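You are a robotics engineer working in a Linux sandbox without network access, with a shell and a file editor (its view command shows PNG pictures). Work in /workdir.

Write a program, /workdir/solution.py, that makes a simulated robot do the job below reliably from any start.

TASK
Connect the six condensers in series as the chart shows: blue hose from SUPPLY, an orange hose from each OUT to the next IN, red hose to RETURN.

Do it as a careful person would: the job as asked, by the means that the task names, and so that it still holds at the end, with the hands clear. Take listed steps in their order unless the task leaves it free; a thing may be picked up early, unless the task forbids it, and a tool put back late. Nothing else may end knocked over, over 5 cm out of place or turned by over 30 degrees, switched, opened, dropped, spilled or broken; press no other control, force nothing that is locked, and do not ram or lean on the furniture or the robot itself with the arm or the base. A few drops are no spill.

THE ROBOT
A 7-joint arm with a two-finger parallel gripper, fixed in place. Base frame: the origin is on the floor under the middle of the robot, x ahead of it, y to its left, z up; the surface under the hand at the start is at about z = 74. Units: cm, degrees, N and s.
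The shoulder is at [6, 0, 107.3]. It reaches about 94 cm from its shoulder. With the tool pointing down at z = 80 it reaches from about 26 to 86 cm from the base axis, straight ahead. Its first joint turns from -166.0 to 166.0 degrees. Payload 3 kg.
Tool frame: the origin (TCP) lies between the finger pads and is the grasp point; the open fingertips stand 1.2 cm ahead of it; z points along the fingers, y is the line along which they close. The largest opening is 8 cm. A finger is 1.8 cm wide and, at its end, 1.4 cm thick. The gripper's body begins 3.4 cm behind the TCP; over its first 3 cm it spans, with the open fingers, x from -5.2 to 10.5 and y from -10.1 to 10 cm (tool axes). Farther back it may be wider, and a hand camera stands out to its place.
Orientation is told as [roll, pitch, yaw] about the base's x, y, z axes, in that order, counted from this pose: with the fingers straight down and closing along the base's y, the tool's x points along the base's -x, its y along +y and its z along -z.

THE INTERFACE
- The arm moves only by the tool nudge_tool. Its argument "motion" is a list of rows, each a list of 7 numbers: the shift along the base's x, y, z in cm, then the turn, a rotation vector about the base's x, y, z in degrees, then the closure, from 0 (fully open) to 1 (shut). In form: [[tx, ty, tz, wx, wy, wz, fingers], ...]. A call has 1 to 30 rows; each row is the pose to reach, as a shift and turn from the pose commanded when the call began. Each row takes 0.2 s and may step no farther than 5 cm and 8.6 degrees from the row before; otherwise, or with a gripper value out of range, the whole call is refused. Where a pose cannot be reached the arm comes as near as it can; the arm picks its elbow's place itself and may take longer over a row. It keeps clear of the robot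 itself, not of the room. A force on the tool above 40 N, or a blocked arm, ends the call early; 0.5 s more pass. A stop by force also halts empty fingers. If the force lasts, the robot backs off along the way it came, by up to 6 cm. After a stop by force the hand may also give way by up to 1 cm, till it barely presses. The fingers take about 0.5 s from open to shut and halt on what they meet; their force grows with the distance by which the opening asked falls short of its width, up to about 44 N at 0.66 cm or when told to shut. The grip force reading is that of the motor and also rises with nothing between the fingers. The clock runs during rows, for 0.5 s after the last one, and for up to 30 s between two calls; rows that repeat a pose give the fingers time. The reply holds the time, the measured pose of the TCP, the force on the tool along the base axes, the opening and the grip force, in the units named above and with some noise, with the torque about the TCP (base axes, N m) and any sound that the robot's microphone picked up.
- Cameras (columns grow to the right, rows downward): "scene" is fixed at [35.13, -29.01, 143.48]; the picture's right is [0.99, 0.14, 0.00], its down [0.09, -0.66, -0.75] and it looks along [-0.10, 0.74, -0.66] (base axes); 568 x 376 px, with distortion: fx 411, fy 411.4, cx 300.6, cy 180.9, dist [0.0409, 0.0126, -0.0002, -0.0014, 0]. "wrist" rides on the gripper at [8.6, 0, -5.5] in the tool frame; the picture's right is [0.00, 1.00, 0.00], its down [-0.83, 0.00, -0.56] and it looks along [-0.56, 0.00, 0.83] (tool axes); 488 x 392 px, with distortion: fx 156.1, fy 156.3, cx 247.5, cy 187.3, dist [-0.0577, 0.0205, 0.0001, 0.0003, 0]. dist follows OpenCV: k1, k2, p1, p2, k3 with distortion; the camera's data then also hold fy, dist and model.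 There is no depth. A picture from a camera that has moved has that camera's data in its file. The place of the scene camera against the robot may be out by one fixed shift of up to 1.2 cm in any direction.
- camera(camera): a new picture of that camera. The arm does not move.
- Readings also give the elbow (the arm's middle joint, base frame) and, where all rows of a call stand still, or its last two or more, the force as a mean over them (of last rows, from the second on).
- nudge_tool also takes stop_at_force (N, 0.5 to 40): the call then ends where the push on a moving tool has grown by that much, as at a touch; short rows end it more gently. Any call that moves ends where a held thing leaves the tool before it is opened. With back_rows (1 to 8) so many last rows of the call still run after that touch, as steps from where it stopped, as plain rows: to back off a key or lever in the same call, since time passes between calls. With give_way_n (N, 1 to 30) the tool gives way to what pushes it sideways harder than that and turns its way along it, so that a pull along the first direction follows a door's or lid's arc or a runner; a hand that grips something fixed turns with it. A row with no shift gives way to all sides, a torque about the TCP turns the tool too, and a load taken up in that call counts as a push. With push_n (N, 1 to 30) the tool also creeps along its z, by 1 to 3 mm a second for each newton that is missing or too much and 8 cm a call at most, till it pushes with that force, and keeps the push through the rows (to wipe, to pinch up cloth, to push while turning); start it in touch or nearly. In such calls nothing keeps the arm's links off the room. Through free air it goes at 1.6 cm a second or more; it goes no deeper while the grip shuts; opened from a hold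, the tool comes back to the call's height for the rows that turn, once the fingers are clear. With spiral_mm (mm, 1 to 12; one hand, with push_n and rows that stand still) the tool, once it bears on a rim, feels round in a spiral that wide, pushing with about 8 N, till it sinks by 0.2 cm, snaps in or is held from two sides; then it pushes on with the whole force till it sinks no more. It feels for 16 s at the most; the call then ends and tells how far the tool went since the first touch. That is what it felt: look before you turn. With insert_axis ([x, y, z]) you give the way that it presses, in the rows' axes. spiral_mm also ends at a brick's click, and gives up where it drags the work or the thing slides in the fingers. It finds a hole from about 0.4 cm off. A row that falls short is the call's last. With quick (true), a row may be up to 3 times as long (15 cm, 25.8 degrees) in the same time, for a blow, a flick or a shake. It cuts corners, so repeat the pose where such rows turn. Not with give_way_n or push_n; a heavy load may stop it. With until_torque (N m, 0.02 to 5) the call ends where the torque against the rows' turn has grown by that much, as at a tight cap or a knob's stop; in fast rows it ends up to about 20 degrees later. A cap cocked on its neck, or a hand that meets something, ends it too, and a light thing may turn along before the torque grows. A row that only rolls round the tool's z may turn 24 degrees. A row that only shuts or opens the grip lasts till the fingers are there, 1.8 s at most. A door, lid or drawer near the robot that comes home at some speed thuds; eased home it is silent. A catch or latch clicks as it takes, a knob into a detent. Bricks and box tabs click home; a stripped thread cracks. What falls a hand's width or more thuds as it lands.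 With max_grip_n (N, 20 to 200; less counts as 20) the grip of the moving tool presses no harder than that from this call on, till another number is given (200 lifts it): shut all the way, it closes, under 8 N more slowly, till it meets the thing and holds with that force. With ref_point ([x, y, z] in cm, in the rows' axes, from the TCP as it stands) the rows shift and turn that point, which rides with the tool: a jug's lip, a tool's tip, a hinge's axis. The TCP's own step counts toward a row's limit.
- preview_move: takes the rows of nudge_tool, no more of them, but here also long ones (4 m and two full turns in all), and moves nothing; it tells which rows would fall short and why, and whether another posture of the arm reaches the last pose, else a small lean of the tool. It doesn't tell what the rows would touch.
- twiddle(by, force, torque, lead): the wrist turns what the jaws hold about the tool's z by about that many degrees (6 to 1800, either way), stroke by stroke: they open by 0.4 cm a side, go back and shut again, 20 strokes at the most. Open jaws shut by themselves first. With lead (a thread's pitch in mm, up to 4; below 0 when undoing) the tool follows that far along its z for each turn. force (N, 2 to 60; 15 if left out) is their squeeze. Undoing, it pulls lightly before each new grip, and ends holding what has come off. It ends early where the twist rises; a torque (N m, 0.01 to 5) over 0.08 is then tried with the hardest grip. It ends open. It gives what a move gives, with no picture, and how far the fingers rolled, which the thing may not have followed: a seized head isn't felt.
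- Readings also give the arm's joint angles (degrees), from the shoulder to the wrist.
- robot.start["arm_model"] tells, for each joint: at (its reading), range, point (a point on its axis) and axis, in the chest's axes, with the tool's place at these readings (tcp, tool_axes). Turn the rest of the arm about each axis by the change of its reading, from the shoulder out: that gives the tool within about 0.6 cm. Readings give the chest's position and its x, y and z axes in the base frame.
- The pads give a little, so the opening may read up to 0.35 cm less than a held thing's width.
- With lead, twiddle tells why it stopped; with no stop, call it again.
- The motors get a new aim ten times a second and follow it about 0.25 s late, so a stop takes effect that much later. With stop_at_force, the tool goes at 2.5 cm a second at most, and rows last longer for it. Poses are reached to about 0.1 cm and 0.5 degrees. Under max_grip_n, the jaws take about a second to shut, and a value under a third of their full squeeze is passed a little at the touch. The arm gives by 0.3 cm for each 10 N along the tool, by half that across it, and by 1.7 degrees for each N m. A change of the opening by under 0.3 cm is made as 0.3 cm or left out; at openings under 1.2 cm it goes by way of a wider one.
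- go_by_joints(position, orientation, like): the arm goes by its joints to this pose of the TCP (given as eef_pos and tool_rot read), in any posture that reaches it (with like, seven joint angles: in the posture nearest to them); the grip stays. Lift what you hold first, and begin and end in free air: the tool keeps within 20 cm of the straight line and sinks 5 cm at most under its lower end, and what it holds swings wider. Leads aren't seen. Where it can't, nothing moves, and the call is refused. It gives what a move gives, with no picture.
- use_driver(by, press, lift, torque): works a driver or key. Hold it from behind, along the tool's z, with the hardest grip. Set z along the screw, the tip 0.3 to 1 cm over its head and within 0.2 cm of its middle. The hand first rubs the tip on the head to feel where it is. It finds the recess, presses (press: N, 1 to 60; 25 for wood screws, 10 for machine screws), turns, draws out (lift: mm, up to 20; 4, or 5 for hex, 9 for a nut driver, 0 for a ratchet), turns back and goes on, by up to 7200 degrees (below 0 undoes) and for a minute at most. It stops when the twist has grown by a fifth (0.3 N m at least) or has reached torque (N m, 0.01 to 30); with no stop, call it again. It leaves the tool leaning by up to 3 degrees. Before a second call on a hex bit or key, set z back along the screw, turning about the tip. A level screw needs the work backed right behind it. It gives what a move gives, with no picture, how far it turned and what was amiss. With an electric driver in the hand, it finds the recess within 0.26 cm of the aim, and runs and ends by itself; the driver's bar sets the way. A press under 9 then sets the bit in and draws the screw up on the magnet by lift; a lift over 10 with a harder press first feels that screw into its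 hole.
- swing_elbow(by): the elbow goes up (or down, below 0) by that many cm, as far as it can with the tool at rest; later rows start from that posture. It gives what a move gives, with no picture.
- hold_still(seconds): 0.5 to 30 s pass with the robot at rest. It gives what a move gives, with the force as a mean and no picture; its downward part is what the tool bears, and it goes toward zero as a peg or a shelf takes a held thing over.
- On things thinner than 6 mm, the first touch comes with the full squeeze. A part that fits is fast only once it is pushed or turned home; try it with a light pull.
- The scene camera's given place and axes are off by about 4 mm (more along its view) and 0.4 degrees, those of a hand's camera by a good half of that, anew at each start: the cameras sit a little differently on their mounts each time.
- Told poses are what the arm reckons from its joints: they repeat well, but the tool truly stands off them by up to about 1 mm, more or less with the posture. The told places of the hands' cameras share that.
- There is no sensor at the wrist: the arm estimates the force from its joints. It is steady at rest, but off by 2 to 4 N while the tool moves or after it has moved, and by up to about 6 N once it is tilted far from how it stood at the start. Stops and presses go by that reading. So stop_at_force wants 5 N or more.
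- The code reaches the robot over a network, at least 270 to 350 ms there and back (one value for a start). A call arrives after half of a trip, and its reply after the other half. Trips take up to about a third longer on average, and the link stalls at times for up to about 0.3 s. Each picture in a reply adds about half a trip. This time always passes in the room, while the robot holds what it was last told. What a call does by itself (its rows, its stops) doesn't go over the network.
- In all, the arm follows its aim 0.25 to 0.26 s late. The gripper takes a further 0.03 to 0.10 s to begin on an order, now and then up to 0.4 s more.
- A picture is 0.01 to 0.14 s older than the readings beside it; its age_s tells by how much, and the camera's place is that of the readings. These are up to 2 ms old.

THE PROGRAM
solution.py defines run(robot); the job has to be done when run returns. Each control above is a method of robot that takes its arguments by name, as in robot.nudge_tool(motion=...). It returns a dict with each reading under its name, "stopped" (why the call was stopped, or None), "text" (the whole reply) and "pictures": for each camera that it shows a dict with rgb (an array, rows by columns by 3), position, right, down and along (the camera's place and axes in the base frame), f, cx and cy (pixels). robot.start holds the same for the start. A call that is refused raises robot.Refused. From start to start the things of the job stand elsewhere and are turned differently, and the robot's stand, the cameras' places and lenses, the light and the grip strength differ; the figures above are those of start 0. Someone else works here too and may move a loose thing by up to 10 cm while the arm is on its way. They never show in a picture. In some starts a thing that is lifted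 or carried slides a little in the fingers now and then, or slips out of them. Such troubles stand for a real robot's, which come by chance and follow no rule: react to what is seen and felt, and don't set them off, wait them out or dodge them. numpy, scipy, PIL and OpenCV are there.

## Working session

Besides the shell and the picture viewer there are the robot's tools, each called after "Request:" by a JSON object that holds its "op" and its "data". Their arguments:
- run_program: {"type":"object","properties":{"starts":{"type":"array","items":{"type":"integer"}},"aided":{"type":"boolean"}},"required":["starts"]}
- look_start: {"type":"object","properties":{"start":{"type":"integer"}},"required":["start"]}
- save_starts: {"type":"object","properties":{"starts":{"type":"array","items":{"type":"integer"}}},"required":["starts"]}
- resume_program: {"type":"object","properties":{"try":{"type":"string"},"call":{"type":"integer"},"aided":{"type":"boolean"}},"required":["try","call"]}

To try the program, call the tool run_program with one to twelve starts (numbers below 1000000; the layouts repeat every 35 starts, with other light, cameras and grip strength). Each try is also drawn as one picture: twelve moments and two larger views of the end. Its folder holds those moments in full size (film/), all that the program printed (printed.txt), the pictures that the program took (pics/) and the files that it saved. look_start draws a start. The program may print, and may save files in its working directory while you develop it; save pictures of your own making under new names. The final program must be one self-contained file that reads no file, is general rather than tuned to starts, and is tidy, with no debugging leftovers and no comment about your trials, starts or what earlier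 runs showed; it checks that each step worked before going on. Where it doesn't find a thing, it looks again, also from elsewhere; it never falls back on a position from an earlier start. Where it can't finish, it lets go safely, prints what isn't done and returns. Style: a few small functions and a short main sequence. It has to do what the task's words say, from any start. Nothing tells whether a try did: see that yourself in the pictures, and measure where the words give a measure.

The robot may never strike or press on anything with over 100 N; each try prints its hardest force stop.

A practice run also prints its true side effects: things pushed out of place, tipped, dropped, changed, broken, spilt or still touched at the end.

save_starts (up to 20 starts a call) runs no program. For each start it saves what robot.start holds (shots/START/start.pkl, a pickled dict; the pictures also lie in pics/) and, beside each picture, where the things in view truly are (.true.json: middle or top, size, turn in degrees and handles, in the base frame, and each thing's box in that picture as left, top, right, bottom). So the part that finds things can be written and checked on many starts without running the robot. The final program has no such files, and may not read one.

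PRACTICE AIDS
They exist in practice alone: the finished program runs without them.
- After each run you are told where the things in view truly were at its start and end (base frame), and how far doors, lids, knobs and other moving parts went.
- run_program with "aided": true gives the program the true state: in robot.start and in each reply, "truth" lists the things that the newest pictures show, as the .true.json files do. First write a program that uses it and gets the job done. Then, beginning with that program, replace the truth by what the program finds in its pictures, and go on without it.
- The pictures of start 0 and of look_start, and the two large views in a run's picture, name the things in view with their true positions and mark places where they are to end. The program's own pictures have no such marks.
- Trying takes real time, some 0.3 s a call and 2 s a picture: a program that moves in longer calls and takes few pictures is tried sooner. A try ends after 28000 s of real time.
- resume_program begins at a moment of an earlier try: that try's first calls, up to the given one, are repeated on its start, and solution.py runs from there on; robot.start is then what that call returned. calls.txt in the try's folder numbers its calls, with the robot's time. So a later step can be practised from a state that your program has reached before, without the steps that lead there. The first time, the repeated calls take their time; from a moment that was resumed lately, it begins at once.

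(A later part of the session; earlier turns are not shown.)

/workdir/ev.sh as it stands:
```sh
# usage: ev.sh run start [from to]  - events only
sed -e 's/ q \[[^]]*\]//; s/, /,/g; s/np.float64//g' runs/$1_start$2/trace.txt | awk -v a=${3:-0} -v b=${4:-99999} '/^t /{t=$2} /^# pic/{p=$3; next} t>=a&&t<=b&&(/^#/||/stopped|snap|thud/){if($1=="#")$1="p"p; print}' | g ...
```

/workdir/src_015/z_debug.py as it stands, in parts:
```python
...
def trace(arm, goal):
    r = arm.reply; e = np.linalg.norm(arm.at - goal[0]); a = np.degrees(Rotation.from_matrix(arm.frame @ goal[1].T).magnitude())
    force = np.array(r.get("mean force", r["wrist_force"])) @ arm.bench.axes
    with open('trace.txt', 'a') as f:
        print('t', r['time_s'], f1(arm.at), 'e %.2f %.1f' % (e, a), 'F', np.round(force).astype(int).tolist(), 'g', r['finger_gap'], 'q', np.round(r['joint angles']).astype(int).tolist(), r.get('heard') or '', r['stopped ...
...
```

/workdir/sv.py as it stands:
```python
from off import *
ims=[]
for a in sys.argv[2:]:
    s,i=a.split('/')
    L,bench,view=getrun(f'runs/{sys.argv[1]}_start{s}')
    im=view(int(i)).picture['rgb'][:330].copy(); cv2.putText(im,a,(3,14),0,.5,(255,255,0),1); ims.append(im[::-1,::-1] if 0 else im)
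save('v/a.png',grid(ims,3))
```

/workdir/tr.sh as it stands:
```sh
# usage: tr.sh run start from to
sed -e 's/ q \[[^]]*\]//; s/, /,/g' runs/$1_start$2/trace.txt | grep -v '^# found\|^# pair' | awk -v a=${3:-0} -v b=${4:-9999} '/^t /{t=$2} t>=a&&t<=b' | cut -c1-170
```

Request:
{"op": "run_program", "data": {"starts": [0,2,4,8,9,13], "aided": true}}

```text
start 0: the program ran to its end; ended at 1651 s after 819 calls; force stops 0; side effects: none; picture: runs/016_start0/film.png
truly, at the start (base frame, cm): blue hose middle [23.0, 48.5, 74.4]; hose coupling middle [15.0, 46.8, 74.6], turned -29.0 degrees; hose coupling middle [18.8, 44.6, 74.6], turned -29.0 degrees; orange hose middle [10.7, 61.5, 74.4]; hose coupling middle [2.4, 63.6, 74.6], turned -52.0 degrees; hose coupling middle [5.2, 60.1, 74.6], turned -51.0 degrees; orange hose middle [15.9, 55.0, 75.7]; hose coupling middle [9.1, 53.0, 74.7], turned -38.0 degrees; hose coupling middle [12.4, 50.3, 74.7], turned -42.0 degrees; orange hose middle [34.9, 26.7, 74.4]; hose coupling middle [30.3, 19.1, 74.6], turned -18.0 degrees; hose coupling middle [32.2, 18.0, 74.6], turned -29.0 degrees; orange hose middle [29.6, 45.9, 78.6]; hose coupling middle [24.3, 41.1, 74.7], turned -33.0 degrees; hose coupling middle [28.1, 38.8, 74.6], turned -33.0 degrees; orange hose middle [48.7, 16.4, 74.4]
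truly, at the end (base frame, cm): blue hose middle [19.3, 59.2, 81.5]; hose coupling middle [16.3, 64.9, 80.0], turned -45.0 degrees; hose coupling middle [12.5, 55.0, 75.2], turned -29.0 degrees; orange hose middle [18.3, 46.1, 74.4]; hose coupling middle [9.7, 45.9, 74.6], turned -37.0 degrees; hose coupling middle [13.4, 42.9, 74.7], turned -31.0 degrees; orange hose middle [29.1, 55.8, 84.6]; hose coupling middle [31.2, 56.0, 77.6], turned 161.0 degrees; orange hose middle [34.9, 26.7, 74.4]; hose coupling middle [30.3, 19.1, 74.6], turned -18.0 degrees; hose coupling middle [32.2, 18.0, 74.6], turned -29.0 degrees; orange hose middle [29.5, 44.9, 77.6]; hose coupling middle [23.8, 39.8, 74.8], turned -33.0 degrees; hose coupling middle [27.5, 37.4, 74.8], turned -35.0 degrees; orange hose middle [23.3, 58.6, 89.2]; hose coupling middle [21.9, 59.5, 79.9], turned -57.0 degrees
links [0]

start 2: the program ran to its end; ended at 4155 s after 2202 calls; force stops 4, the hardest at 42 N; side effects: none; picture: runs/016_start2/film.png
truly, at the start (base frame, cm): blue hose middle [63.6, 31.2, 77.5]; hose coupling middle [57.0, 35.6, 74.7], turned -104.0 degrees; hose coupling middle [55.8, 31.5, 74.7], turned -106.0 degrees; orange hose middle [55.9, 49.8, 74.4]; hose coupling middle [47.2, 52.9, 74.6], turned -96.0 degrees; hose coupling middle [46.7, 48.6, 74.6], turned -96.0 degrees; orange hose middle [52.0, 35.9, 74.4]; hose coupling middle [44.0, 33.9, 74.6], turned -81.0 degrees; hose coupling middle [44.8, 29.6, 74.6], turned -80.0 degrees; orange hose middle [58.8, 7.5, 74.4]; hose coupling middle [49.9, 9.4, 74.6], turned -73.0 degrees; hose coupling middle [51.1, 5.2, 74.6], turned -73.0 degrees; orange hose middle [63.9, 26.9, 78.1];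 hose coupling middle [56.5, 26.2, 74.6], turned -72.0 degrees; hose coupling middle [57.9, 22.0, 74.6], turned -72.0 degrees; orange hose middle [53.8, 0.1, 74.4]
truly, at the end (base frame, cm): blue hose middle [72.8, 43.3, 87.3]; hose coupling middle [69.4, 41.3, 79.9], turned 72.0 degrees; hose coupling middle [69.6, 46.0, 80.0], turned 66.0 degrees; orange hose middle [69.6, 29.3, 88.8]; hose coupling middle [69.1, 31.1, 79.8], turned -99.0 degrees; hose coupling middle [69.0, 27.3, 79.9], turned -99.0 degrees; orange hose middle [64.2, 6.2, 82.2]; hose coupling middle [68.4, 10.1, 80.0], turned -84.0 degrees; hose coupling middle [72.1, 9.0, 77.1], turned -43.0 degrees; orange hose middle [67.0, 9.4, 84.1]; hose coupling middle [68.7, 16.9, 79.9], turned -100.0 degrees; hose coupling middle [64.5, 9.9, 77.3], turned -87.0 degrees; orange hose middle [72.6, 21.6, 87.3]; hose coupling middle [68.8, 20.3, 79.9], turned 101.0 degrees; hose coupling middle [69.0, 24.1, 79.9], turned 74.0 degrees; orange hose middle [70.5, 38.5, 87.1]
links [0, 2, 4, 6, 8]

start 4: the program ran to its end; ended at 3210 s after 1823 calls; force stops 2, the hardest at 41 N; side effects: none; picture: runs/016_start4/film.png
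truly, at the start (base frame, cm): blue hose middle [58.3, 14.6, 74.4]; hose coupling middle [49.1, 15.5, 74.6], turned -81.0 degrees; hose coupling middle [49.8, 11.2, 74.6], turned -82.0 degrees; orange hose middle [69.4, 21.9, 76.7]; hose coupling middle [66.6, 30.2, 74.6], turned -127.0 degrees; hose coupling middle [64.1, 27.0, 74.7], turned -128.0 degrees; orange hose middle [59.2, 25.6, 74.4]; hose coupling middle [50.6, 29.9, 74.6], turned -89.0 degrees; hose coupling middle [50.7, 25.5, 74.6], turned -89.0 degrees; orange hose middle [68.6, -15.5, 74.7]; hose coupling middle [64.6, -10.3, 74.6], turned -106.0 degrees; hose coupling middle [63.4, -14.6, 74.6], turned -106.0 degrees; orange hose middle [68.5, 6.7, 76.4]; hose coupling middle [61.6, 8.3, 74.6], turned -84.0 degrees; hose coupling middle [62.0, 3.8, 74.7], turned -84.0 degrees; orange hose middle [64.1, -27.3, 74.4]
truly, at the end (base frame, cm): blue hose middle [74.7, 22.8, 88.9]; hose coupling middle [74.2, 25.1, 79.9], turned -99.0 degrees; hose coupling middle [74.3, 20.4, 80.0], turned -95.0 degrees; orange hose middle [77.6, -1.4, 86.5]; hose coupling middle [74.5, 3.3, 79.9], turned 8.0 degrees; hose coupling middle [74.7, -0.6, 79.9], turned 36.0 degrees; orange hose middle [76.8, 10.9, 84.9]; hose coupling middle [74.4, 17.1, 79.9], turned -91.0 degrees; hose coupling middle [74.3, 13.5, 79.9], turned -97.0 degrees; orange hose middle [75.3, -7.8, 83.6]; hose coupling middle [74.7, -3.9, 79.9], turned -88.0 degrees; hose coupling middle [74.8, -7.5, 79.9], turned -70.0 degrees; orange hose middle [72.0, -10.5, 81.8]; hose coupling middle [74.7, -10.7, 79.9], turned -99.0 degrees; hose coupling middle [70.4, -16.3, 75.6], turned 167.0 degrees; orange hose middle [75.2, 8.4, 88.8]
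links [0, 2, 4, 6, 8]

start 8: the program ran to its end; ended at 2384 s after 1113 calls; force stops 0; side effects: none; picture: runs/016_start8/film.png
truly, at the start (base frame, cm): blue hose middle [68.5, 23.7, 74.4]; hose coupling middle [59.5, 25.5, 74.6], turned -87.0 degrees; hose coupling middle [59.7, 21.1, 74.6], turned -87.0 degrees; orange hose middle [64.4, 37.1, 74.4]; hose coupling middle [57.6, 42.0, 74.6], turned -127.0 degrees; hose coupling middle [54.9, 38.5, 74.6], turned -127.0 degrees; orange hose middle [72.7, 31.1, 75.8]; hose coupling middle [69.3, 33.5, 74.6], turned -102.0 degrees; hose coupling middle [68.3, 29.3, 74.6], turned -102.0 degrees; orange hose middle [71.8, -2.7, 74.4]; hose coupling middle [65.7, 1.0, 74.6], turned -102.0 degrees; hose coupling middle [64.8, -3.2, 74.6], turned -103.0 degrees; orange hose middle [71.1, 13.3, 76.5]; hose coupling middle [62.8, 16.5, 74.6], turned -94.0 degrees; hose coupling middle [62.5, 12.1, 74.6], turned -94.0 degrees; orange hose middle [72.2, -14.4, 74.7]
truly, at the end (base frame, cm): blue hose middle [80.5, 32.9, 88.7]; hose coupling middle [79.4, 35.3, 79.9], turned -100.0 degrees; hose coupling middle [79.4, 30.6, 79.9], turned -99.0 degrees; orange hose middle [65.7, 22.4, 74.4]; hose coupling middle [58.7, 18.1, 74.7], turned -61.0 degrees; hose coupling middle [58.8, 16.3, 74.7], turned -76.0 degrees; orange hose middle [61.1, 26.5, 75.8]; hose coupling middle [57.2, 28.0, 74.6], turned -89.0 degrees; hose coupling middle [57.2, 23.4, 74.7], turned -84.0 degrees; orange hose middle [80.4, 24.0, 84.7]; hose coupling middle [79.3, 27.4, 79.8], turned -99.0 degrees; hose coupling middle [79.2, 23.7, 79.9], turned -117.0 degrees; orange hose middle [81.7, 11.3, 87.3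]; hose coupling middle [82.1, 10.5, 77.9], turned 96.0 degrees; hose coupling middle [79.0, 13.4, 79.8], turned 89.0 degrees; orange hose middle [79.5, 16.4, 84.5]
links [0, 2, 4]

start 9: the program ran to its end; ended at 1148 s after 570 calls; force stops 2, the hardest at 43 N; side effects: none; picture: runs/016_start9/film.png
truly, at the start (base frame, cm): blue hose middle [32.1, 56.4, 74.4]; hose coupling middle [23.8, 52.4, 74.6], turned -50.0 degrees; hose coupling middle [26.6, 49.0, 74.6], turned -50.0 degrees; orange hose middle [18.6, 69.0, 74.4]; hose coupling middle [10.2, 65.2, 74.6], turned -52.0 degrees; hose coupling middle [12.9, 61.7, 74.6], turned -52.0 degrees; orange hose middle [29.9, 64.5, 74.4]; hose coupling middle [27.3, 65.4, 74.7], turned -82.0 degrees; hose coupling middle [27.9, 61.0, 74.6], turned -81.0 degrees; orange hose middle [52.0, 39.4, 74.4]; hose coupling middle [43.9, 35.6, 74.6], turned -53.0 degrees; hose coupling middle [46.5, 32.1, 74.6], turned -53.0 degrees; orange hose middle [41.2, 56.8, 78.0]; hose coupling middle [38.0, 50.6, 74.7], turned -19.0 degrees; hose coupling middle [42.0, 49.1, 74.6], turned -21.0 degrees; orange hose middle [62.2, 32.1, 74.4]
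truly, at the end (base frame, cm): blue hose middle [32.5, 71.4, 88.8]; hose coupling middle [30.7, 72.8, 79.8], turned -52.0 degrees; hose coupling middle [34.1, 69.6, 79.9], turned -52.0 degrees; orange hose middle [30.2, 61.9, 77.1]; hose coupling middle [24.3, 53.7, 74.8], turned -22.0 degrees; hose coupling middle [34.8, 53.2, 74.9], turned 2.0 degrees; orange hose middle [34.6, 55.1, 74.4]; hose coupling middle [33.6, 52.5, 74.7], turned 3.0 degrees; hose coupling middle [38.0, 53.1, 74.7], turned 9.0 degrees; orange hose middle [29.1, 61.9, 74.5]; hose coupling middle [26.9, 53.0, 74.6], turned -2.0 degrees; hose coupling middle [32.3, 53.1, 74.8], turned 2.0 degrees; orange hose middle [37.2, 68.2, 83.4]; hose coupling middle [36.5, 67.5, 79.8], turned -84.0 degrees; hose coupling middle [39.0, 72.8, 77.5], turned 98.0 degrees; orange hose middle [62.2, 32.1, 74.4]
links [0]

start 13: the program ran to its end; ended at 2286 s after 1059 calls; force stops 3, the hardest at 41 N; side effects: none; picture: runs/016_start13/film.png
truly, at the start (base frame, cm): blue hose middle [30.7, 57.8, 74.4]; hose coupling middle [24.1, 56.2, 74.6], turned -38.0 degrees; hose coupling middle [27.3, 53.5, 74.6], turned -39.0 degrees; orange hose middle [16.2, 65.6, 74.4]; hose coupling middle [7.6, 62.1, 74.6], turned -54.0 degrees; hose coupling middle [10.2, 58.6, 74.6], turned -54.0 degrees; orange hose middle [21.8, 55.4, 74.4]; hose coupling middle [17.5, 48.9, 74.6], turned -43.0 degrees; hose coupling middle [20.7, 45.9, 74.6], turned -42.0 degrees; orange hose middle [51.5, 32.0, 74.4]; hose coupling middle [42.3, 31.3, 74.6], turned -71.0 degrees; hose coupling middle [43.7, 27.1, 74.6], turned -72.0 degrees; orange hose middle [36.6, 51.9, 75.5]; hose coupling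 middle [33.9, 50.0, 74.8], turned -23.0 degrees; hose coupling middle [37.8, 48.4, 74.6], turned -21.0 degrees; orange hose middle [59.0, 33.8, 77.6]
truly, at the end (base frame, cm): blue hose middle [27.3, 68.6, 82.9]; hose coupling middle [25.2, 71.7, 79.8], turned -56.0 degrees; hose coupling middle [24.5, 70.4, 80.3], turned -31.0 degrees; orange hose middle [20.8, 61.8, 74.4]; hose coupling middle [10.4, 55.5, 74.7], turned -48.0 degrees; hose coupling middle [29.4, 53.4, 74.6], turned 33.0 degrees; orange hose middle [35.7, 50.4, 76.2]; hose coupling middle [32.4, 57.5, 74.7], turned -162.0 degrees; hose coupling middle [27.2, 54.8, 74.7], turned -151.0 degrees; orange hose middle [33.6, 66.3, 88.9]; hose coupling middle [31.0, 66.3, 80.0], turned -37.0 degrees; hose coupling middle [33.7, 62.1, 80.6], turned -29.0 degrees; orange hose middle [36.7, 49.5, 75.4]; hose coupling middle [37.7, 46.6, 74.8], turned 53.0 degrees; hose coupling middle [40.6, 49.9, 74.7], turned 53.0 degrees; orange hose middle [27.3, 49.1, 76.2]
links [0]
```

```bash
cd /workdir; export SKIP='found\|pair\|calib\|manifold\|free place\|changed by as much\| touch\| held\| ports\| seat\| push\|in hand\|poke\|choices'; sh ev.sh 016 0 | cut -c1-140
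```

```text
p6 LINK 0
p17 grasp 0.55 [11.59,-13.18,-3.35] [0.18,-0.5,-0.85] [-0.01,0.07,-1.0] 2.6 True
p18 close [11.78,-13.73,-4.3] [0.31,-0.95,-0.07] -> [11.73,-13.77,-4.18] [0.24,-0.97,0.04] [11.7,-13.79,-4.27] 0.77
t 134.3 [-0.33,-0.93,1.54] e 0.14 0.1 F [0,-3,19] g 1.16 snap 
p24 candidate [4.1,-0.5,2.0] [-0.1,0.1,-1.0] 0.79 -0.13
p24 grasp 0.0 [4.06,-0.87,2.64] [0.04,0.75,-0.66] [0.11,0.99,0.08] 2.6 False
p25 close [4.06,-0.54,2.01] [-0.05,0.09,-0.99] -> [4.03,-0.55,2.01] [-0.04,0.11,-0.99] [4.02,-0.61,2.01] 0.86
t 186.4 [4.57,-0.24,1.69] e 0.15 0.1 F [0,-4,21] g 1.16 snap 
p31 LINK 2
p42 drag 0.12 [3.16,-13.27,-4.15] 0.59 [6.0,-16.46,-3.55]
p48 grasp 0.47 [6.14,-15.82,-3.32] [-0.0,-0.64,-0.77] [-0.0,-0.07,-1.0] 2.6 True
p49 close [6.14,-16.53,-4.18] [-0.0,-1.0,0.07] -> [6.14,-16.57,-4.15] [0.01,-1.0,0.05] [6.13,-16.63,-4.0] 0.85
t 344.1 [7.59,-0.84,1.43] e 0.05 0.0 F [-1,-3,10] g 1.16 snap 
p55 candidate [3.9,-1.7,2.0] [-0.2,-0.0,-1.0] 0.7 -0.31
p55 candidate [1.5,0.0,8.6] [-0.6,0.8,-0.2] 0.66 -1.17
p55 candidate [-8.5,-10.8,0.3] [0.8,-0.6,0.3] 0.63 -13.85
p55 candidate [5.5,-4.3,8.9] [0.9,0.1,-0.4] 0.61 -5.87
p55 candidate [4.7,-5.4,8.0] [0.1,-0.9,0.5] 0.6 -2.02
p55 candidate [6.4,-4.8,7.3] [0.1,-0.9,0.4] 0.59 -0.54
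p55 candidate [8.9,-3.4,7.4] [0.9,-0.2,0.3] 0.58 -1.28
p55 candidate [-9.6,-4.0,-3.6] [-0.8,0.3,0.5] 0.57 -21.59
p55 candidate [0.6,-4.2,6.8] [-0.2,-0.4,-0.9] 0.56 -1.02
p55 candidate [4.0,-0.4,3.9] [-0.4,0.7,-0.6] 0.56 -1.82
p55 candidate [-6.0,-8.4,-2.9] [0.2,0.0,1.0] 0.55 -14.63
p55 candidate [-3.2,-3.8,-3.6] [0.8,0.2,0.6] 0.55 -31.56
p55 candidate [-11.6,-5.8,-5.0] [-0.7,-0.6,-0.5] 0.54 -15.43
p55 candidate [3.0,-1.1,3.1] [-0.6,-0.3,-0.7] 0.54 -0.4
p55 candidate [-7.8,-4.8,-2.5] [0.6,0.1,0.8] 0.54 -23.66
p55 grasp 0.0 [11.84,-1.99,2.68] [0.05,0.65,-0.76] [0.25,0.96,-0.08] 2.6 False
p56 close [11.8,-1.74,2.02] [-0.17,-0.03,-0.99] -> [11.8,-1.74,2.02] [-0.17,-0.03,-0.99] [11.83,-2.34,2.17] 0.66
p56 short would fall short: row 1 (row 1: joint 2,7 at its end (1 is at the shoulder); short by 6.7 cm and 119.0 degrees; another posture of
p56 short would fall short: row 1 (row 1: joint 2,7 at its end (1 is at the shoulder); short by 6.7 cm and 118.0 degrees; another posture of
p56 short would fall short: row 1 (row 1: joint 2,7 at its end (1 is at the shoulder); short by 6.5 cm and 108.0 degrees; another posture of
p56 short would fall short: row 1 (row 1: joint 2,7 at its end (1 is at the shoulder); short by 6.7 cm and 129.0 degrees; another posture of
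p56 short would fall short: row 1 (row 1: joint 2,7 at its end (1 is at the shoulder); short by 6.7 cm and 118.0 degrees; another posture of
p56 short would fall short: row 1 (row 1: joint 2,7 at its end (1 is at the shoulder); short by 6.4 cm and 99.0 degrees; another posture of 
p56 REPLUG 2 2 -35
p56 grasp 0.43 [8.31,-0.18,1.75] [-0.18,0.67,-0.72] [-0.26,0.97,0.0] 2.4 False
p57 close [7.9,0.0,1.1] [-0.0,-0.0,-1.0] -> [7.89,0.07,1.09] [-0.03,-0.02,-1.0] [7.98,0.22,1.17] 0.64
t 433.4 [7.54,-0.33,1.8] e 0.28 0.8 F [-2,-8,21] g 1.16 snap 
p63 candidate [-8.6,-11.0,0.7] [0.7,-0.5,0.5] 0.65 -7.74
p63 candidate [-10.9,-11.4,-0.5] [-0.7,-0.6,0.2] 0.59 -10.58
p63 candidate [-11.1,-10.4,-1.6] [-0.5,-0.9,0.2] 0.56 -9.77
p63 candidate [-7.7,-10.1,-0.8] [0.7,-0.3,0.7] 0.56 -8.56
p63 candidate [-8.0,-4.3,-3.3] [0.7,0.4,0.6] 0.55 -15.72
p63 candidate [-5.7,-8.7,-2.9] [-0.1,0.0,1.0] 0.55 -7.37
p63 candidate [-11.8,-5.7,-5.2] [-0.3,-0.9,-0.1] 0.54 -7.65
p63 candidate [-10.7,-8.5,-3.9] [-0.8,-0.6,-0.1] 0.54 -11.36
p63 candidate [-8.6,-5.2,-2.2] [0.5,0.1,0.8] 0.54 -15.63
p63 REPLUG 2 3 10
p63 grasp 0.0 [7.9,-0.28,1.75] [0.0,0.69,-0.72] [0.0,1.0,0.0] 2.6 False
p64 close [7.9,0.0,1.1] [-0.0,-0.0,-1.0] -> [7.79,0.13,1.25] [0.05,0.06,-1.0] [7.78,-0.46,1.02] 0.71
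p69 candidate [0.6,-4.1,-3.2] [-0.4,0.1,-0.9] 0.83 -0.52
p69 candidate [3.4,-8.5,7.4] [0.3,-0.6,0.7] 0.7 -2.27
p69 candidate [1.2,-11.8,7.3] [-0.7,-0.6,0.5] 0.66 -2.58
p69 candidate [-8.6,-10.9,0.7] [0.7,-0.5,0.5] 0.63 -5.83
p69 candidate [3.9,-6.8,7.8] [0.6,-0.3,0.8] 0.59 -2.32
p69 candidate [-0.5,-9.0,6.6] [-0.9,-0.2,0.5] 0.59 -1.14
p69 candidate [3.6,-6.2,3.4] [0.3,0.8,-0.5] 0.58 -2.21
p69 candidate [-9.8,-3.9,-3.7] [-0.8,0.4,0.5] 0.58 -10.26
p69 candidate [3.1,-9.1,4.1] [0.4,-0.8,-0.4] 0.56 -2.56
p69 candidate [-6.3,-9.3,-2.2] [0.1,-0.1,1.0] 0.56 -11.01
p69 candidate [2.9,-5.8,7.1] [0.5,0.8,0.2] 0.55 -2.24
p69 candidate [4.2,-9.8,5.5] [0.4,-0.9,-0.1] 0.55 -2.4
p69 candidate [2.8,-9.9,7.3] [0.2,-0.8,0.6] 0.55 -2.15
p69 candidate [-11.7,-6.7,-4.4] [-0.5,-0.7,-0.5] 0.55 -6.07
p69 candidate [14.3,-3.7,6.2] [0.1,-0.6,0.8] 0.54 -9.28
p69 candidate [-1.4,-6.3,7.6] [-0.7,0.4,0.6] 0.53 -1.01
p69 grasp 1.97 [10.81,-8.03,7.12] [0.9,-0.43,0.05] [0.89,-0.06,-0.45] 2.6 False
p70 close [11.27,-8.47,7.43] [0.31,-0.65,0.69] -> [11.06,-8.88,7.54] [0.12,-0.85,0.51] [11.02,-8.77,7.45] 0.4
p70 REPLUG 2 2 15
p70 grasp 0.0 [7.9,-0.28,1.75] [0.0,0.69,-0.72] [0.0,1.0,0.0] 2.6 False
p71 close [7.9,0.0,1.1] [-0.0,-0.0,-1.0] -> [7.81,0.05,1.26] [-0.04,0.07,-1.0] [7.93,-0.62,1.13] 0.43
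t 523.8 [-3.2,-6.52,8.92] e 0.08 0.3 F [-3,-2,1] g 1.24 pop,thud 
p82 drag 0.43 [-0.15,-22.44,-4.04] 0.72 [12.45,-18.15,-3.46]
p88 short would fall short: row 1,2 (row 1: joint 3 at its end (1 is at the shoulder); short by 24.4 cm and 19.0 degrees; another posture of
p88 drag 1.44 [0.18,-2.85,0.62] 0.0 [47.15,-21.92,1.16]
p94 grasp 0.18 [-1.92,-16.39,-2.78] [-0.26,-0.35,-0.9] [0.07,0.35,-0.93] 2.6 True
p95 close [-2.13,-16.62,-3.82] [-0.43,-0.83,-0.35] -> [-2.1,-16.57,-3.84] [-0.44,-0.79,-0.44] [-2.16,-16.7,-3.63] 0.81
t 726.2 [7.66,-0.29,1.77] e 0.12 0.2 F [-3,0,10] g 1.16 snap 
t 740.0 [7.7,-2.89,2.63] e 17.69 9.4 F [-4,0,0] g 1.26  stopped in row 1: the arm was blocked (arm near the robot's body); the commanded pos
p107 drag 1.63 [7.73,-4.67,2.5] 0.0 [9.98,-16.28,2.5]
p113 drag 0.71 [-4.94,-11.04,-4.05] 0.56 [4.49,-18.62,-3.45]
p119 grasp 0.12 [-0.85,-13.83,-3.24] [-0.32,-0.49,-0.81] [0.04,0.18,-0.98] 2.6 True
p120 close [-1.13,-14.23,-4.22] [-0.49,-0.85,-0.17] -> [-1.15,-14.24,-4.3] [-0.48,-0.87,-0.11] [-1.19,-14.33,-4.06] 0.85
p129 grasp 0.33 [8.59,-18.24,-3.35] [0.08,-0.67,-0.74] [0.01,-0.06,-1.0] 2.6 True
p130 close [8.68,-18.94,-4.2] [0.12,-0.99,0.06] -> [8.65,-18.97,-4.19] [0.13,-0.99,0.06] [8.63,-19.01,-3.99] 0.86
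p144 grasp 0.32 [8.48,-18.15,-3.3] [0.09,-0.67,-0.73] [0.01,-0.06,-1.0] 2.6 True
p145 close [8.57,-18.85,-4.16] [0.12,-0.99,0.06] -> [8.56,-18.87,-4.15] [0.13,-0.99,0.06] [8.54,-18.93,-3.95] 0.85
p154 drag 0.48 [5.69,-4.55,-3.03] 0.61 [0.16,-18.78,-2.64]
p160 short would fall short: row 2 (row 2: joint 2,7 at its end (1 is at the shoulder); short by 0.4 cm and 1.0 degrees; another posture of 
p160 drag 1.12 [2.21,-5.15,-1.22] 0.0 [0.7,-15.45,-0.67]
p166 drag 0.32 [2.09,-7.9,-3.57] 0.65 [0.13,-17.02,-2.99]
p171 candidate [3.3,-2.5,8.8] [0.7,-0.7,-0.3] 0.66 -4.0
p171 candidate [13.2,-12.1,-1.3] [0.2,-0.4,0.9] 0.65 -12.28
p171 candidate [11.8,-11.2,-2.0] [-0.4,-0.4,0.8] 0.63 -11.66
p171 candidate [9.5,-11.4,-2.4] [0.8,-0.6,0.3] 0.63 -9.34
p171 candidate [13.7,-10.5,-4.1] [0.9,-0.3,-0.2] 0.62 -10.45
p171 candidate [4.3,-0.5,8.6] [-0.6,-0.8,-0.1] 0.62 -7.86
p171 candidate [5.8,-0.9,9.3] [0.5,-0.8,-0.1] 0.6 -0.82
p171 candidate [0.7,0.6,9.6] [-1.0,0.1,0.1] 0.57 -5.38
p171 candidate [1.4,1.4,8.8] [-0.7,0.4,-0.6] 0.56 -5.72
p171 candidate [-1.2,1.6,6.6] [-1.0,-0.2,0.1] 0.55 -0.9
p171 candidate [3.1,-0.5,3.8] [-0.0,-0.7,-0.7] 0.54 -0.78
p171 grasp 0.01 [10.83,-2.17,9.29] [0.38,-0.27,-0.88] [-0.12,0.33,-0.94] 2.6 False
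p172 close [11.22,-2.52,8.81] [0.65,-0.68,-0.32] -> [11.21,-2.45,8.85] [0.7,-0.64,-0.33] [11.56,-2.36,8.85] 0.49
p172 grasp 0.49 [12.78,-0.19,9.5] [-0.54,-0.34,-0.77] [-0.18,0.24,-0.95] 2.6 True
p173 close [12.22,-0.49,8.59] [-0.61,-0.79,-0.09] -> [12.11,-0.27,8.62] [-0.83,-0.56,-0.02] [11.33,-0.33,8.67] 0.57
p173 REPLUG 2 3 30
p173 grasp 0.0 [7.9,-0.28,1.75] [0.0,0.69,-0.72] [0.0,1.0,0.0] 2.6 False
p174 close [7.9,0.0,1.1] [-0.0,-0.0,-1.0] -> [7.79,-0.06,1.33] [0.01,0.09,-1.0] [7.78,-0.79,1.13] 0.78
t 1380.2 [11.67,-0.08,1.86] e 0.13 0.1 F [-4,1,14] g 1.16 snap 
p186 drag 0.32 [2.48,-5.54,-3.11] 0.59 [0.3,-17.22,-2.69]
p192 drag 0.12 [4.01,-7.91,-3.85] 0.67 [0.08,-16.77,-3.32]
p198 drag 0.22 [3.82,-7.87,-3.91] 0.67 [0.13,-16.88,-3.23]
p204 grasp 0.29 [51.93,-19.02,-3.32] [-0.29,-0.63,-0.72] [-0.02,-0.03,-1.0] 2.6 True
p205 close [51.65,-19.64,-4.19] [-0.41,-0.91,0.04] -> [51.65,-19.64,-4.2] [-0.4,-0.91,0.04] [51.62,-19.67,-3.93] 0.87
t 1640.8 [7.58,-0.72,1.89] e 0.12 0.2 F [-1,-2,23] g 1.16 snap 
```

```bash
cd /workdir && for s in 0 2 4 8 9 13; do echo $s $(grep 'wall' runs/016_start$s/trace.txt | tail -1) $(grep '^t ' runs/016_start$s/trace.txt | tail -1 | cut -c1-10) $(stat -c %y runs/016_start$s/trace.txt runs/016_start$s/solution.py runs/016_start$s/pics/000_scene.png| cut -c12-19); done; grep -n 'wall\|^t ' runs/016_start4/trace.txt | awk '/wall/{print $3,$5,t} /:t /{t=$2}' | sed -n 1,60p | tr '\n' ';'; nproc; head -5 runs/016_start4/calls.txt
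```

```text
0 # pic 207 wall 2749 t 1650.0 [ 00:39:35 23:53:44 00:00:00
2 # pic 598 wall 7331 t 4154.2 [ 01:55:30 23:53:17 00:00:00
4 # pic 506 wall 5637 t 3209.4 [ 01:27:44 23:53:45 00:00:00
8 # pic 305 wall 3596 t 2382.9 [ 00:53:15 23:53:16 00:00:00
9 # pic 140 wall 2184 t 1147.2 [ 00:29:42 23:53:17 00:00:00
13 # pic 287 wall 3873 t 2285.5 [ 00:57:52 23:53:17 00:00:00
0 23 20.6;1 26 23.1;2 29 25.7;3 44 35.4;4 47 38.2;5 50 41.1;6 53 44.1;7 59 49.5;8 61 51.6;9 64 53.7;10 66 55.8;11 69 58.4;12 74 63.1;13 77 65.4;14 80 67.7;15 82 70.1;16 85 72.4;17 88 74.7;18 184 123.6;19 186 125.9;20 189 128.2;21 191 130.6;22 194 132.9;23 197 135.3;24 227 157.3;25 253 176.1;26 286 198.1;27 290 200.2;28 293 202.3;29 295 204.4;30 298 206.9;31 313 218.1;32 332 226.8;33 386 247.6;34 390 249.7;35 393 251.8;36 397 254.1;37 401 257.2;38 409 262.8;39 413 264.9;40 416 267.0;41 419 269.1;42 423 271.7;43 433 277.9;44 436 280.2;45 439 282.5;46 442 284.8;47 445 287.2;48 448 289.5;49 513 335.1;50 516 337.4;51 519 339.7;52 522 342.0;53 525 344.4;54 528 346.7;55 569 373.5;56 603 392.3;57 647 414.6;58 650 416.8;59 653 418.9;2
1 8.2 s nudge_tool
2 12.3 s nudge_tool
3 14.3 s nudge_tool
4 16.1 s go_by_joints
5 18.5 s go_by_joints
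```

```bash
cd /workdir && python3 sv.py 016 0/52 0/53 0/56 0/57 0/61 0/64 0/66 0/70 0/71; sh tr.sh 016 0 440 530 | grep -v 'candidate\|seat' | cut -c1-110 | head -70
```

```text
t 441.4 [6.56,-2.67,2.94] e 12.11 34.5 F [-1,0,0] g 1.26  
t 443.5 [-3.21,-6.49,8.98] e 0.02 0.4 F [-2,0,1] g 1.26  
# pic 59 wall 803
t 445.6 [5.26,-6.53,6.98] e 0.05 0.3 F [-4,-1,1] g 1.26  
# pic 60 wall 810
t 447.8 [15.36,-6.53,7.05] e 0.08 0.4 F [-3,-2,0] g 1.26  
# pic 61 wall 816
t 449.9 [23.81,-6.46,8.96] e 0.06 0.3 F [-3,-1,0] g 1.26  
# pic 62 wall 822
t 452.5 [15.7,-8.01,13.0] e 0.10 0.3 F [-2,-1,1] g 1.26  
# pic 63 wall 825
# REPLUG 2 3 10
# grasp 0.0 [7.9,-0.28,1.75] [0.0,0.69,-0.72] [0.0,1.0,0.0] 2.6 False
t 464.7 [7.92,-3.28,5.79] e 0.05 0.4 F [-3,-2,1] g 2.96  
t 467.3 [7.9,-3.33,1.75] e 0.05 0.6 F [-4,-1,1] g 2.96  
# pic 64 wall 853
# close [7.9,0.0,1.1] [-0.0,-0.0,-1.0] -> [7.79,0.13,1.25] [0.05,0.06,-1.0] [7.78,-0.46,1.02] 0.71
t 469.4 [7.74,-2.08,1.86] e 0.13 0.6 F [-3,-5,2] g 2.54  
t 471.1 [7.61,-1.5,1.98] e 0.74 0.3 F [-4,-3,5] g 2.54  stopped in row 3: the force on the tool changed by as 
t 472.5 [7.63,-1.48,1.97] e 0.03 0.4 F [-5,-4,5] g 2.56  
t 474.1 [7.79,-4.32,1.59] e 0.30 0.5 F [-3,0,2] g 2.56  
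t 477.1 [-3.21,-6.56,8.93] e 0.09 0.2 F [-3,-2,2] g 1.24  
t 478.4 [-3.27,-6.49,9.06] e 0.09 0.1 F [-3,-2,2] g 1.24  
# pic 65 wall 878
t 480.5 [5.41,-6.56,6.97] e 0.13 0.4 F [-3,-1,1] g 1.24  
# pic 66 wall 882
t 482.7 [15.26,-6.46,7.06] e 0.08 0.2 F [-3,-1,0] g 1.24  
# pic 67 wall 889
t 484.8 [23.8,-6.47,8.96] e 0.05 0.2 F [-3,0,0] g 1.24  
# pic 68 wall 892
t 487.4 [15.79,-8.0,12.99] e 0.01 0.3 F [-1,0,0] g 1.24  
# pic 69 wall 895
# grasp 1.97 [10.81,-8.03,7.12] [0.9,-0.43,0.05] [0.89,-0.06,-0.45] 2.6 False
t 507.4 [8.1,-8.02,12.55] e 0.19 0.3 F [3,2,-2] g 3.04  
t 509.9 [8.33,-7.96,9.87] e 1.43 0.9 F [3,2,-3] g 3.04  
# pic 70 wall 932
# close [11.27,-8.47,7.43] [0.31,-0.65,0.69] -> [11.06,-8.88,7.54] [0.12,-0.85,0.51] [11.02,-8.77,7.45] 0.4
# REPLUG 2 2 15
# grasp 0.0 [7.9,-0.28,1.75] [0.0,0.69,-0.72] [0.0,1.0,0.0] 2.6 False
t 517.2 [7.97,-3.35,5.77] e 0.10 0.6 F [-4,0,0] g 3.04  
t 519.8 [7.88,-3.34,1.83] e 0.10 0.3 F [-4,-1,2] g 3.04  
# pic 71 wall 950
# close [7.9,0.0,1.1] [-0.0,-0.0,-1.0] -> [7.81,0.05,1.26] [-0.04,0.07,-1.0] [7.93,-0.62,1.13] 0.43
t 523.8 [-3.2,-6.52,8.92] e 0.08 0.3 F [-3,-2,1] g 1.24 pop,thud 
t 525.0 [-3.21,-6.51,9.04] e 0.04 0.5 F [-3,-2,1] g 1.24  
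# pic 72 wall 962
t 527.1 [5.32,-6.43,6.97] e 0.08 0.2 F [-4,-1,0] g 1.24  
# pic 73 wall 965
t 529.3 [15.26,-6.5,7.06] e 0.07 0.2 F [-4,0,0] g 1.24  
# pic 74 wall 968
```

View /workdir/v/a.png

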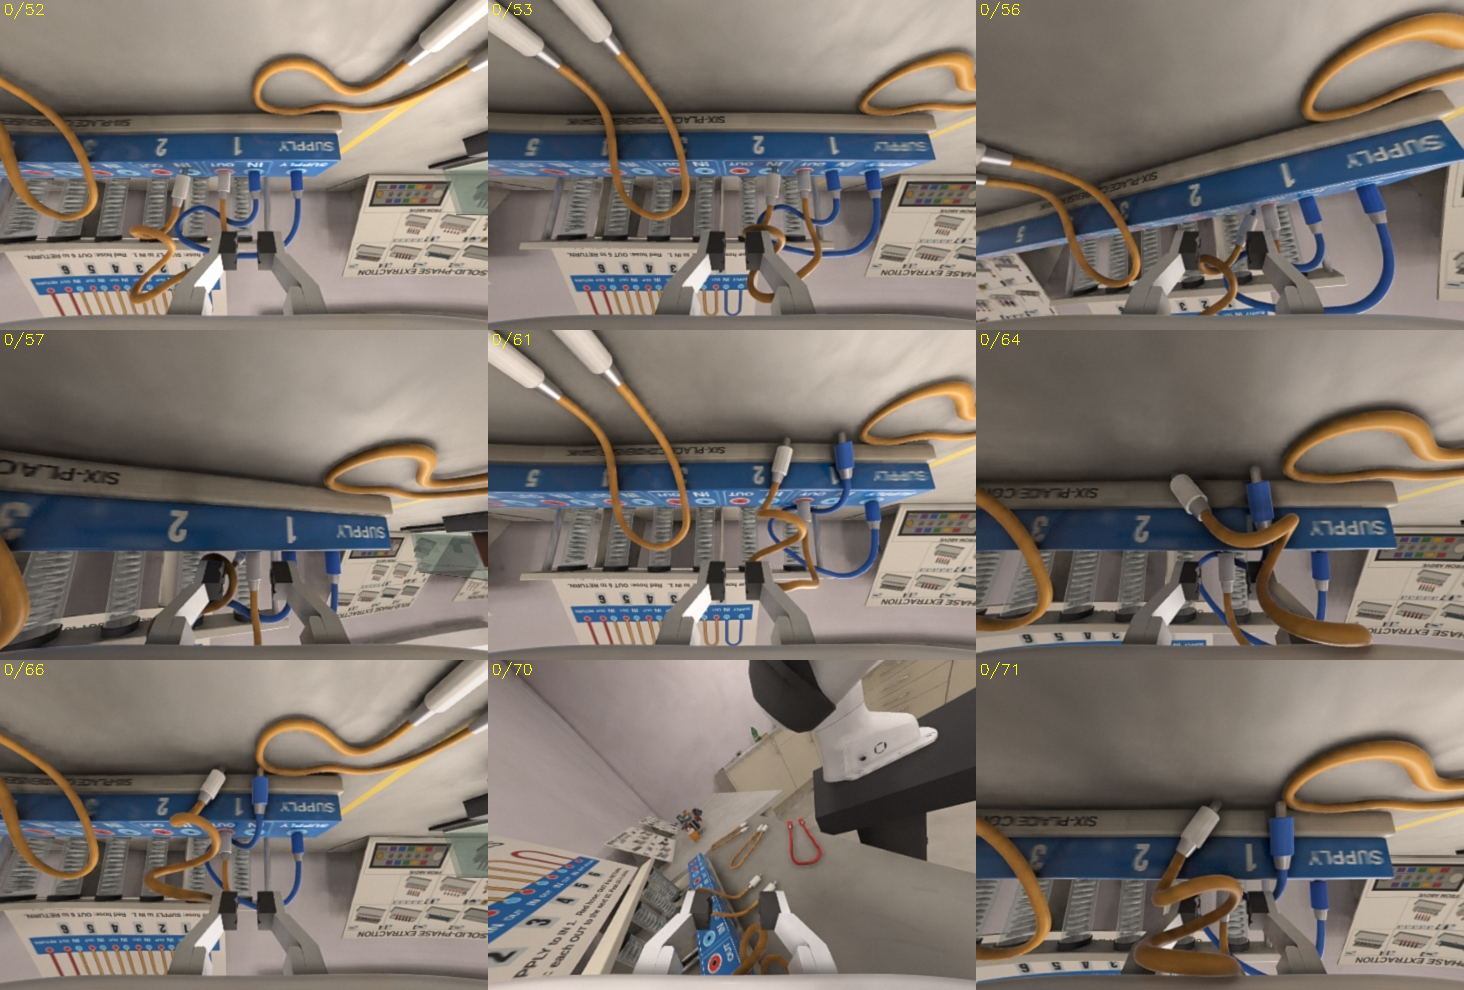

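```bash
cd /workdir && cat > sm.py <<'EOF'
import sys,re,glob,ast
run=sys.argv[1]
for d in ([f'runs/{run}_start{s}' for s in sys.argv[2:]] or sorted(glob.glob(f'runs/{run}_start*'),key=lambda d:int(d.split('start')[1]))):
    print('==',d.split('start')[1],end=''); pic=0; wall=0; cand=[]; seats=[]
    def flush():
        global cand,seats
        if seats: print(' V%s:%s'%(pic,''.join(seats)),end=''); seats=[]
        if cand: c=max(cand,key=lambda c:c[1]); print(' c(%s|%s)'%(','.join(map(str,c[0])),c[1]),end=''); cand=[]
    for l in open(d+'/trace.txt'):
        if l.startswith('# seat'):
            m=re.match(r'# seat (\d+) (\[.*?\]) (\[.*?\]) (\S+)',l); o=eval(m[2]); s=float(m[4])
            seats.append('#' if s>.52 and abs(o[2])<.25 and (o[0]**2+o[1]**2)**.5<.3 else '?' if s>.52 else '.'); continue
        if l.startswith('# candidate'):
            m=re.match(r'# candidate (\[.*?\]) (\[.*?\]) (\S+)',l); cand.append((eval(m[1]),float(m[3]))); continue
        if l.startswith(('# found','# pair')): continue
        flush()
        if l.startswith('# pic'): pic=int(l.split()[2]); wall=l.split()[4]
        elif l.startswith('# LINK'): print('\n L%s@%s'%(l.split()[2],wall),end='')
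        elif l.startswith('# drag'): print(' D%d'%pic,end='')
        elif l.startswith('# close'): print(' g%d(%s)'%(pic,l.split()[-1]),end='')
        elif l.startswith('# held'): print('H',end='')
        elif l.startswith('# poke'): print('.',end='')
        elif l.startswith('# REPLUG'): print(' R',end='')
        elif l.startswith('# EV'): print(' '+l[5:].strip(),end='')
        elif l.startswith('t '):
            for k,v in (('snap','S'),('pop','!POP'),('thud','!thud'),('limit at 40','!40N'),('blocked','!blk'),('left the','!slip'),('slipped','!slip')):
                if k in l: print(v,end='')
    flush(); print(' END@%s'%wall)
EOF
python3 sm.py 016 2 4 8 9 13; grep -h 'stopped' runs/016_start*/trace.txt | sed 's/.*stopped in row [0-9]*: //' | cut -c1-60 | sort | uniq -c
```

```text
== 2
 L0@68 V11:.... D17 D23 g30(0.78)H.S V36:#... c(3.9,1.0,1.9|0.78) g37(0.65)H.S V43:##..
 L2@506 V48:##.... D54 g61(0.87)H......... g71(0.83)H......... D80 V85:##.... D91 g98(0.86)H......... g108(0.86)H......... D117 V122:##.... D128!40N!40N g135(0.86)H!slip D141 g148(0.87)H..S V154:###... c(5.1,-0.3,2.0|0.68) g155(0.29) g156(0.32) R g157(0.67)H!POP......... V165:##.... g172(0.87)H.S V178:###?.. c(3.8,-0.1,2.0|0.69) g179(0.59) R g180(0.68)H!POP.S V186:##.#.. c(4.9,0.1,2.0|0.74) g187(0.65)H.......S V195:####..
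 L4@3397 V200:##.... D206!40N g213(0.87)H.S V219:###?.. c(4.4,0.1,2.0|0.71) g220(0.63)H..S V226:####..
 L6@3746 V231:##.... D237 g244(0.86)H..S V250:###... c(5.0,-4.5,-2.8|0.89) g251(0.9)H.S V257:####..
 L8@4059 V262:##.... D268 D274 D280 D286 V291:##.... D297 g304(0.88)H.S V310:###... c(4.1,-0.9,2.0|0.75) g311(0.56) g312(0.41) R g313(0.67)H!POP......... V321:##.... g328(0.87)H.S V334:###... c(4.2,-0.7,2.0|0.74) g335(0.58) g336(0.43) R g337(0.65)H!POP... V344:##.... g351(0.87)H....S V358:###?.. c(6.9,-3.7,8.6|0.72) g359(0.69)H.S V365:####..
 L10@5818 V370:##.... D376 g383(0.87)H...!POP...S V390:#.#... c(-4.1,1.1,1.9|0.73) g391(0.63)H...... V399:#..... V428:#..... V457:#..... V486:#..... V515:#..... V544:#..... V573:#..... END@7331
== 4
 L0@53 V11:.... D17 g24(0.76)H.S V30:#... c(4.1,-0.2,2.0|0.78) g31(0.84)H.S V37:##..
 L2@401 V42:##.... D48 g55(0.85)H.S V61:###... c(5.3,-0.4,2.0|0.65) g62(0.55) R g63(0.62)H!POP... V70:##.... g77(0.85)H..S V83:###... c(5.2,-0.7,2.0|0.61) g84(0.69)H..S V90:####..
 L4@1119 V95:##.... g102(0.85)H.S V108:###... c(12.0,-9.5,-3.6|0.89) g109(0.56) g110(0.39) R g111(0.67)H!POP......... V119:##.... g126(0.86)H.S V132:###?.. c(12.0,-9.5,-3.6|0.88) g133(0.67)H.S V139:####..
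 L6@1898 V144:##.... D150 D156 D162 g169(0.81)H..S V175:###... c(13.4,-10.2,-4.1|0.8) g176(0.65)H.S V182:####..
 L8@2395 V187:##.... g194(0.86)H......... g204(0.86)H......S V211:###?.. c(6.4,-10.2,-4.0|0.86) g212(0.45) g213(0.54) R g214(0.69)H!POP... V221:##.... D227 g234(0.87)H...S V240:###?.. c(6.1,-4.7,9.8|0.69) g241(0.29) g242(0.68)H...... V250:###... c(4.5,-1.3,2.0|0.7) g251(0.62)H.... V259:###... c(4.2,-1.3,1.9|0.73) g260(0.67)H......S V267:####..
 L10@4027 V272:##.... D278 D284 D290 D296 V301:##.... g308(0.86) D314 g321(0.84)H..S!40N V328:#..... c(4.0,-1.4,2.0|0.66) g329(0.57) g330(0.38) R g331(0.7) V336:#..... V365:#..... V394:#..... V423:#..... V452:#..... V481:#..... END@5637
== 8
 L0@70 V11:.... g18(0.76)H.S V24:#... c(4.1,0.0,2.0|0.79) g25(0.85)H.S V31:##..
 L2@324 V36:##.... g43(0.85)H...... D52 g59(0.83)H.S V65:###... c(3.3,3.5,9.0|0.55) R g66(0.63)H!POP V74:##.... D80 D86 D92 g99(0.85)H.S V105:###... c(3.0,0.6,1.9|0.66) g106(0.68)H...S V112:####..
 L4@1615 V117:##.... D123 D129 D135 D141 V146:##.... D152 D158 D164 D170 V175:##.... D181 D187 D193 D199 V204:##.... g211(0.85)H.S V217:###?.. c(3.8,-0.5,2.0|0.67) g218(0.68)H...S V224:####..
 L6@2917 V229:##.... D235 D241 D247 g254(0.86)H.S V260:###... c(-5.8,-6.4,9.4|0.59) R g261(0.59) V266:###... c(1.1,0.9,9.0|0.6) g267(0.4) R g268(0.59) V273:###... c(1.1,0.9,9.0|0.6) R g274(0.55) V279:###... c(1.1,1.0,9.0|0.59) R g280(0.56) V285:###... c(-3.7,-5.0,9.6|0.59) R g286(0.56) V291:###... c(1.2,0.7,9.0|0.6) R g292(0.57) V297:###... c(0.5,1.1,9.2|0.59) R g298(0.57) V303:###... c(1.1,0.7,9.0|0.59) R g304(0.6) END@3596
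== 9
 L0@68 V11:.... g18(0.77)H.S V24:#... c(4.0,-0.3,2.0|0.75) g25(0.85)H.S V31:##..
 L2@320 V36:##.... D42!slip g49(0.86)H.........S V57:###... c(-5.3,-7.7,-4.1|0.91) g58(0.47) R g59(0.6) V64:###... c(-1.9,-10.7,-3.8|0.87) g65(0.54) g66(0.33) R g67(0.59) V72:###... c(-2.7,-10.7,-4.1|0.86) R g73(0.51) V78:###... c(-7.3,-9.0,-4.2|0.88) R g79(0.35) V84:###... c(-7.6,-9.3,-4.2|0.89) R g85(0.35) V90:###... c(-7.9,-9.5,-4.2|0.91) g91(0.6) g92(0.28) R g93(0.62) V98:###... c(-7.9,-9.5,-4.2|0.91) R g99(0.69)H!POP........S V107:##.... D113 g120(0.86)H D129 g136(0.85)H END@2184
== 13
 L0@71 V11:.... D17 g24(0.8)H.S V30:#?.. c(4.1,0.1,2.0|0.8) g31(0.87)H.S V37:##..
 L2@438 V42:##.... g49(0.86)H.S V55:###... c(4.5,-0.8,2.0|0.65) g56(0.58) g57(0.43) R g58(0.7)H!POP!POP V66:#..... D72 D78 g85(0.86)H..S V91:#..?.. D97 g104(0.85)H g114(0.86)H D123 V128:#..... g135(0.86)H D144 g151(0.86)H!40N!40N D160 V165:#..... D171 D177 D183 g190(0.76)H V197:#..... D203 g210(0.87)H D219 g226(0.34) V231:#..... D237 D243 g250(0.43) g257(0.38) V262:#..... D268 D274 D280 D286 END@3873
      1 the arm was blocked (arm near the robot's body); the command
    171 the force on the tool changed by as much as was asked; the c
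      6 the force on the tool passed its limit at 40 N (the readings
      2 the force on the tool passed its limit at 41 N (the readings
      2 the force on the tool passed its limit at 42 N (the readings
      1 the force on the tool passed its limit at 43 N (the readings
      2 the held thing left the tool; the commanded pose is now the 
```

```bash
cd /workdir && cat > pv.sh <<'EOF'
# usage: pv.sh run start picfrom picto  - trace between pictures
sed -e 's/ q \[[^]]*\]//; s/, /,/g; s/np.float64//g; s/stopped in row \([0-9]*\): the force on the tool changed.*/STOP/' runs/$1_start$2/trace.txt | awk -v a=$3 -v b=$4 '/^# pic/{p=$3; if(p>=a&&p<=b)print "pic",p; next} p>=a&&p<=b' | grep -v "${SKIP:-^# found\|^# pair\|^# candidate}" | cut -c1-${W:-120}
EOF
SKIP='^t \|found\|pair' sh pv.sh 016 2 61 64; SKIP='^t \|found\|pair' sh pv.sh 016 4 63 66;  python3 sv.py 016 2/62 2/63 2/72 2/99 2/158 2/314 4/64 4/112 4/195
```

```text
pic 61
# close [19.79,-16.23,-3.95] [0.74,-0.65,0.17] -> [19.75,-16.16,-4.01] [0.75,-0.65,0.13] [19.72,-16.18,-3.72] 0.87
# touch 0.02
# held [-0.06,0.04,1.16] [0.81,-0.0,0.58]
pic 62
# in hand [-0.06,0.0,1.16] [0.81,-0.0,0.58] -> [-0.51,0.12,1.48] 55.07 -0.1
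# ports [2,3,4,5,6] [0.0,-0.02,-0.01] 0.06
# poke [0,0,0] [-0.06,0.04,0.29]
# poke [0,-0.3,0] [0.01,-0.33,0.29]
# poke [0,0.3,0] [0.03,0.29,0.31]
pic 63
# in hand [-0.51,0.12,1.48] [0.82,-0.0,0.57] -> [-0.66,0.1,1.55] 51.16 -0.1
# ports [2,3,4] [0.02,-0.0,-0.01] 0.12
# poke [0,0,0] [-0.09,0.0,0.3]
# poke [0,-0.3,0] [-0.07,-0.28,0.29]
# poke [0,0.3,0] [-0.02,0.31,0.26]
pic 64
# in hand [-0.66,0.1,1.55] [0.78,0.0,0.63] -> [-0.74,0.11,1.61] 53.78 -0.0
# ports [2,4,6] [-0.01,0.0,-0.0] 0.03
# poke [0,0,0] [0.0,-0.1,0.37]
# poke [0,-0.3,0] [-0.0,-0.23,0.37]
# poke [0,0.3,0] [-0.02,0.21,0.36]
pic 63
# close [7.9,0.0,1.1] [-0.0,-0.0,-1.0] -> [7.86,0.21,1.19] [-0.03,0.13,-0.99] [7.95,-0.09,1.02] 0.62
# held [0.34,0.08,0.75] [0.69,-0.0,0.72]
pic 64
# in hand [0.34,0.0,0.75] [0.69,-0.0,0.72] -> [0.26,0.06,0.74] 47.71 -0.1
# ports [2,3,4] [-0.04,0.01,-0.01] 0.07
# poke [0,0,0] [-0.02,-0.0,0.13]
# poke [0,-0.3,0] [-0.04,-0.24,0.09]
# poke [0,0.3,0] [-0.03,0.33,0.1]
pic 65
# in hand [0.26,0.06,0.74] [0.74,0.0,0.67] -> [0.85,0.06,0.3] 61.4 -0.0
# ports [2,3,4] [-0.06,-0.01,-0.01] 0.08
pic 66
```

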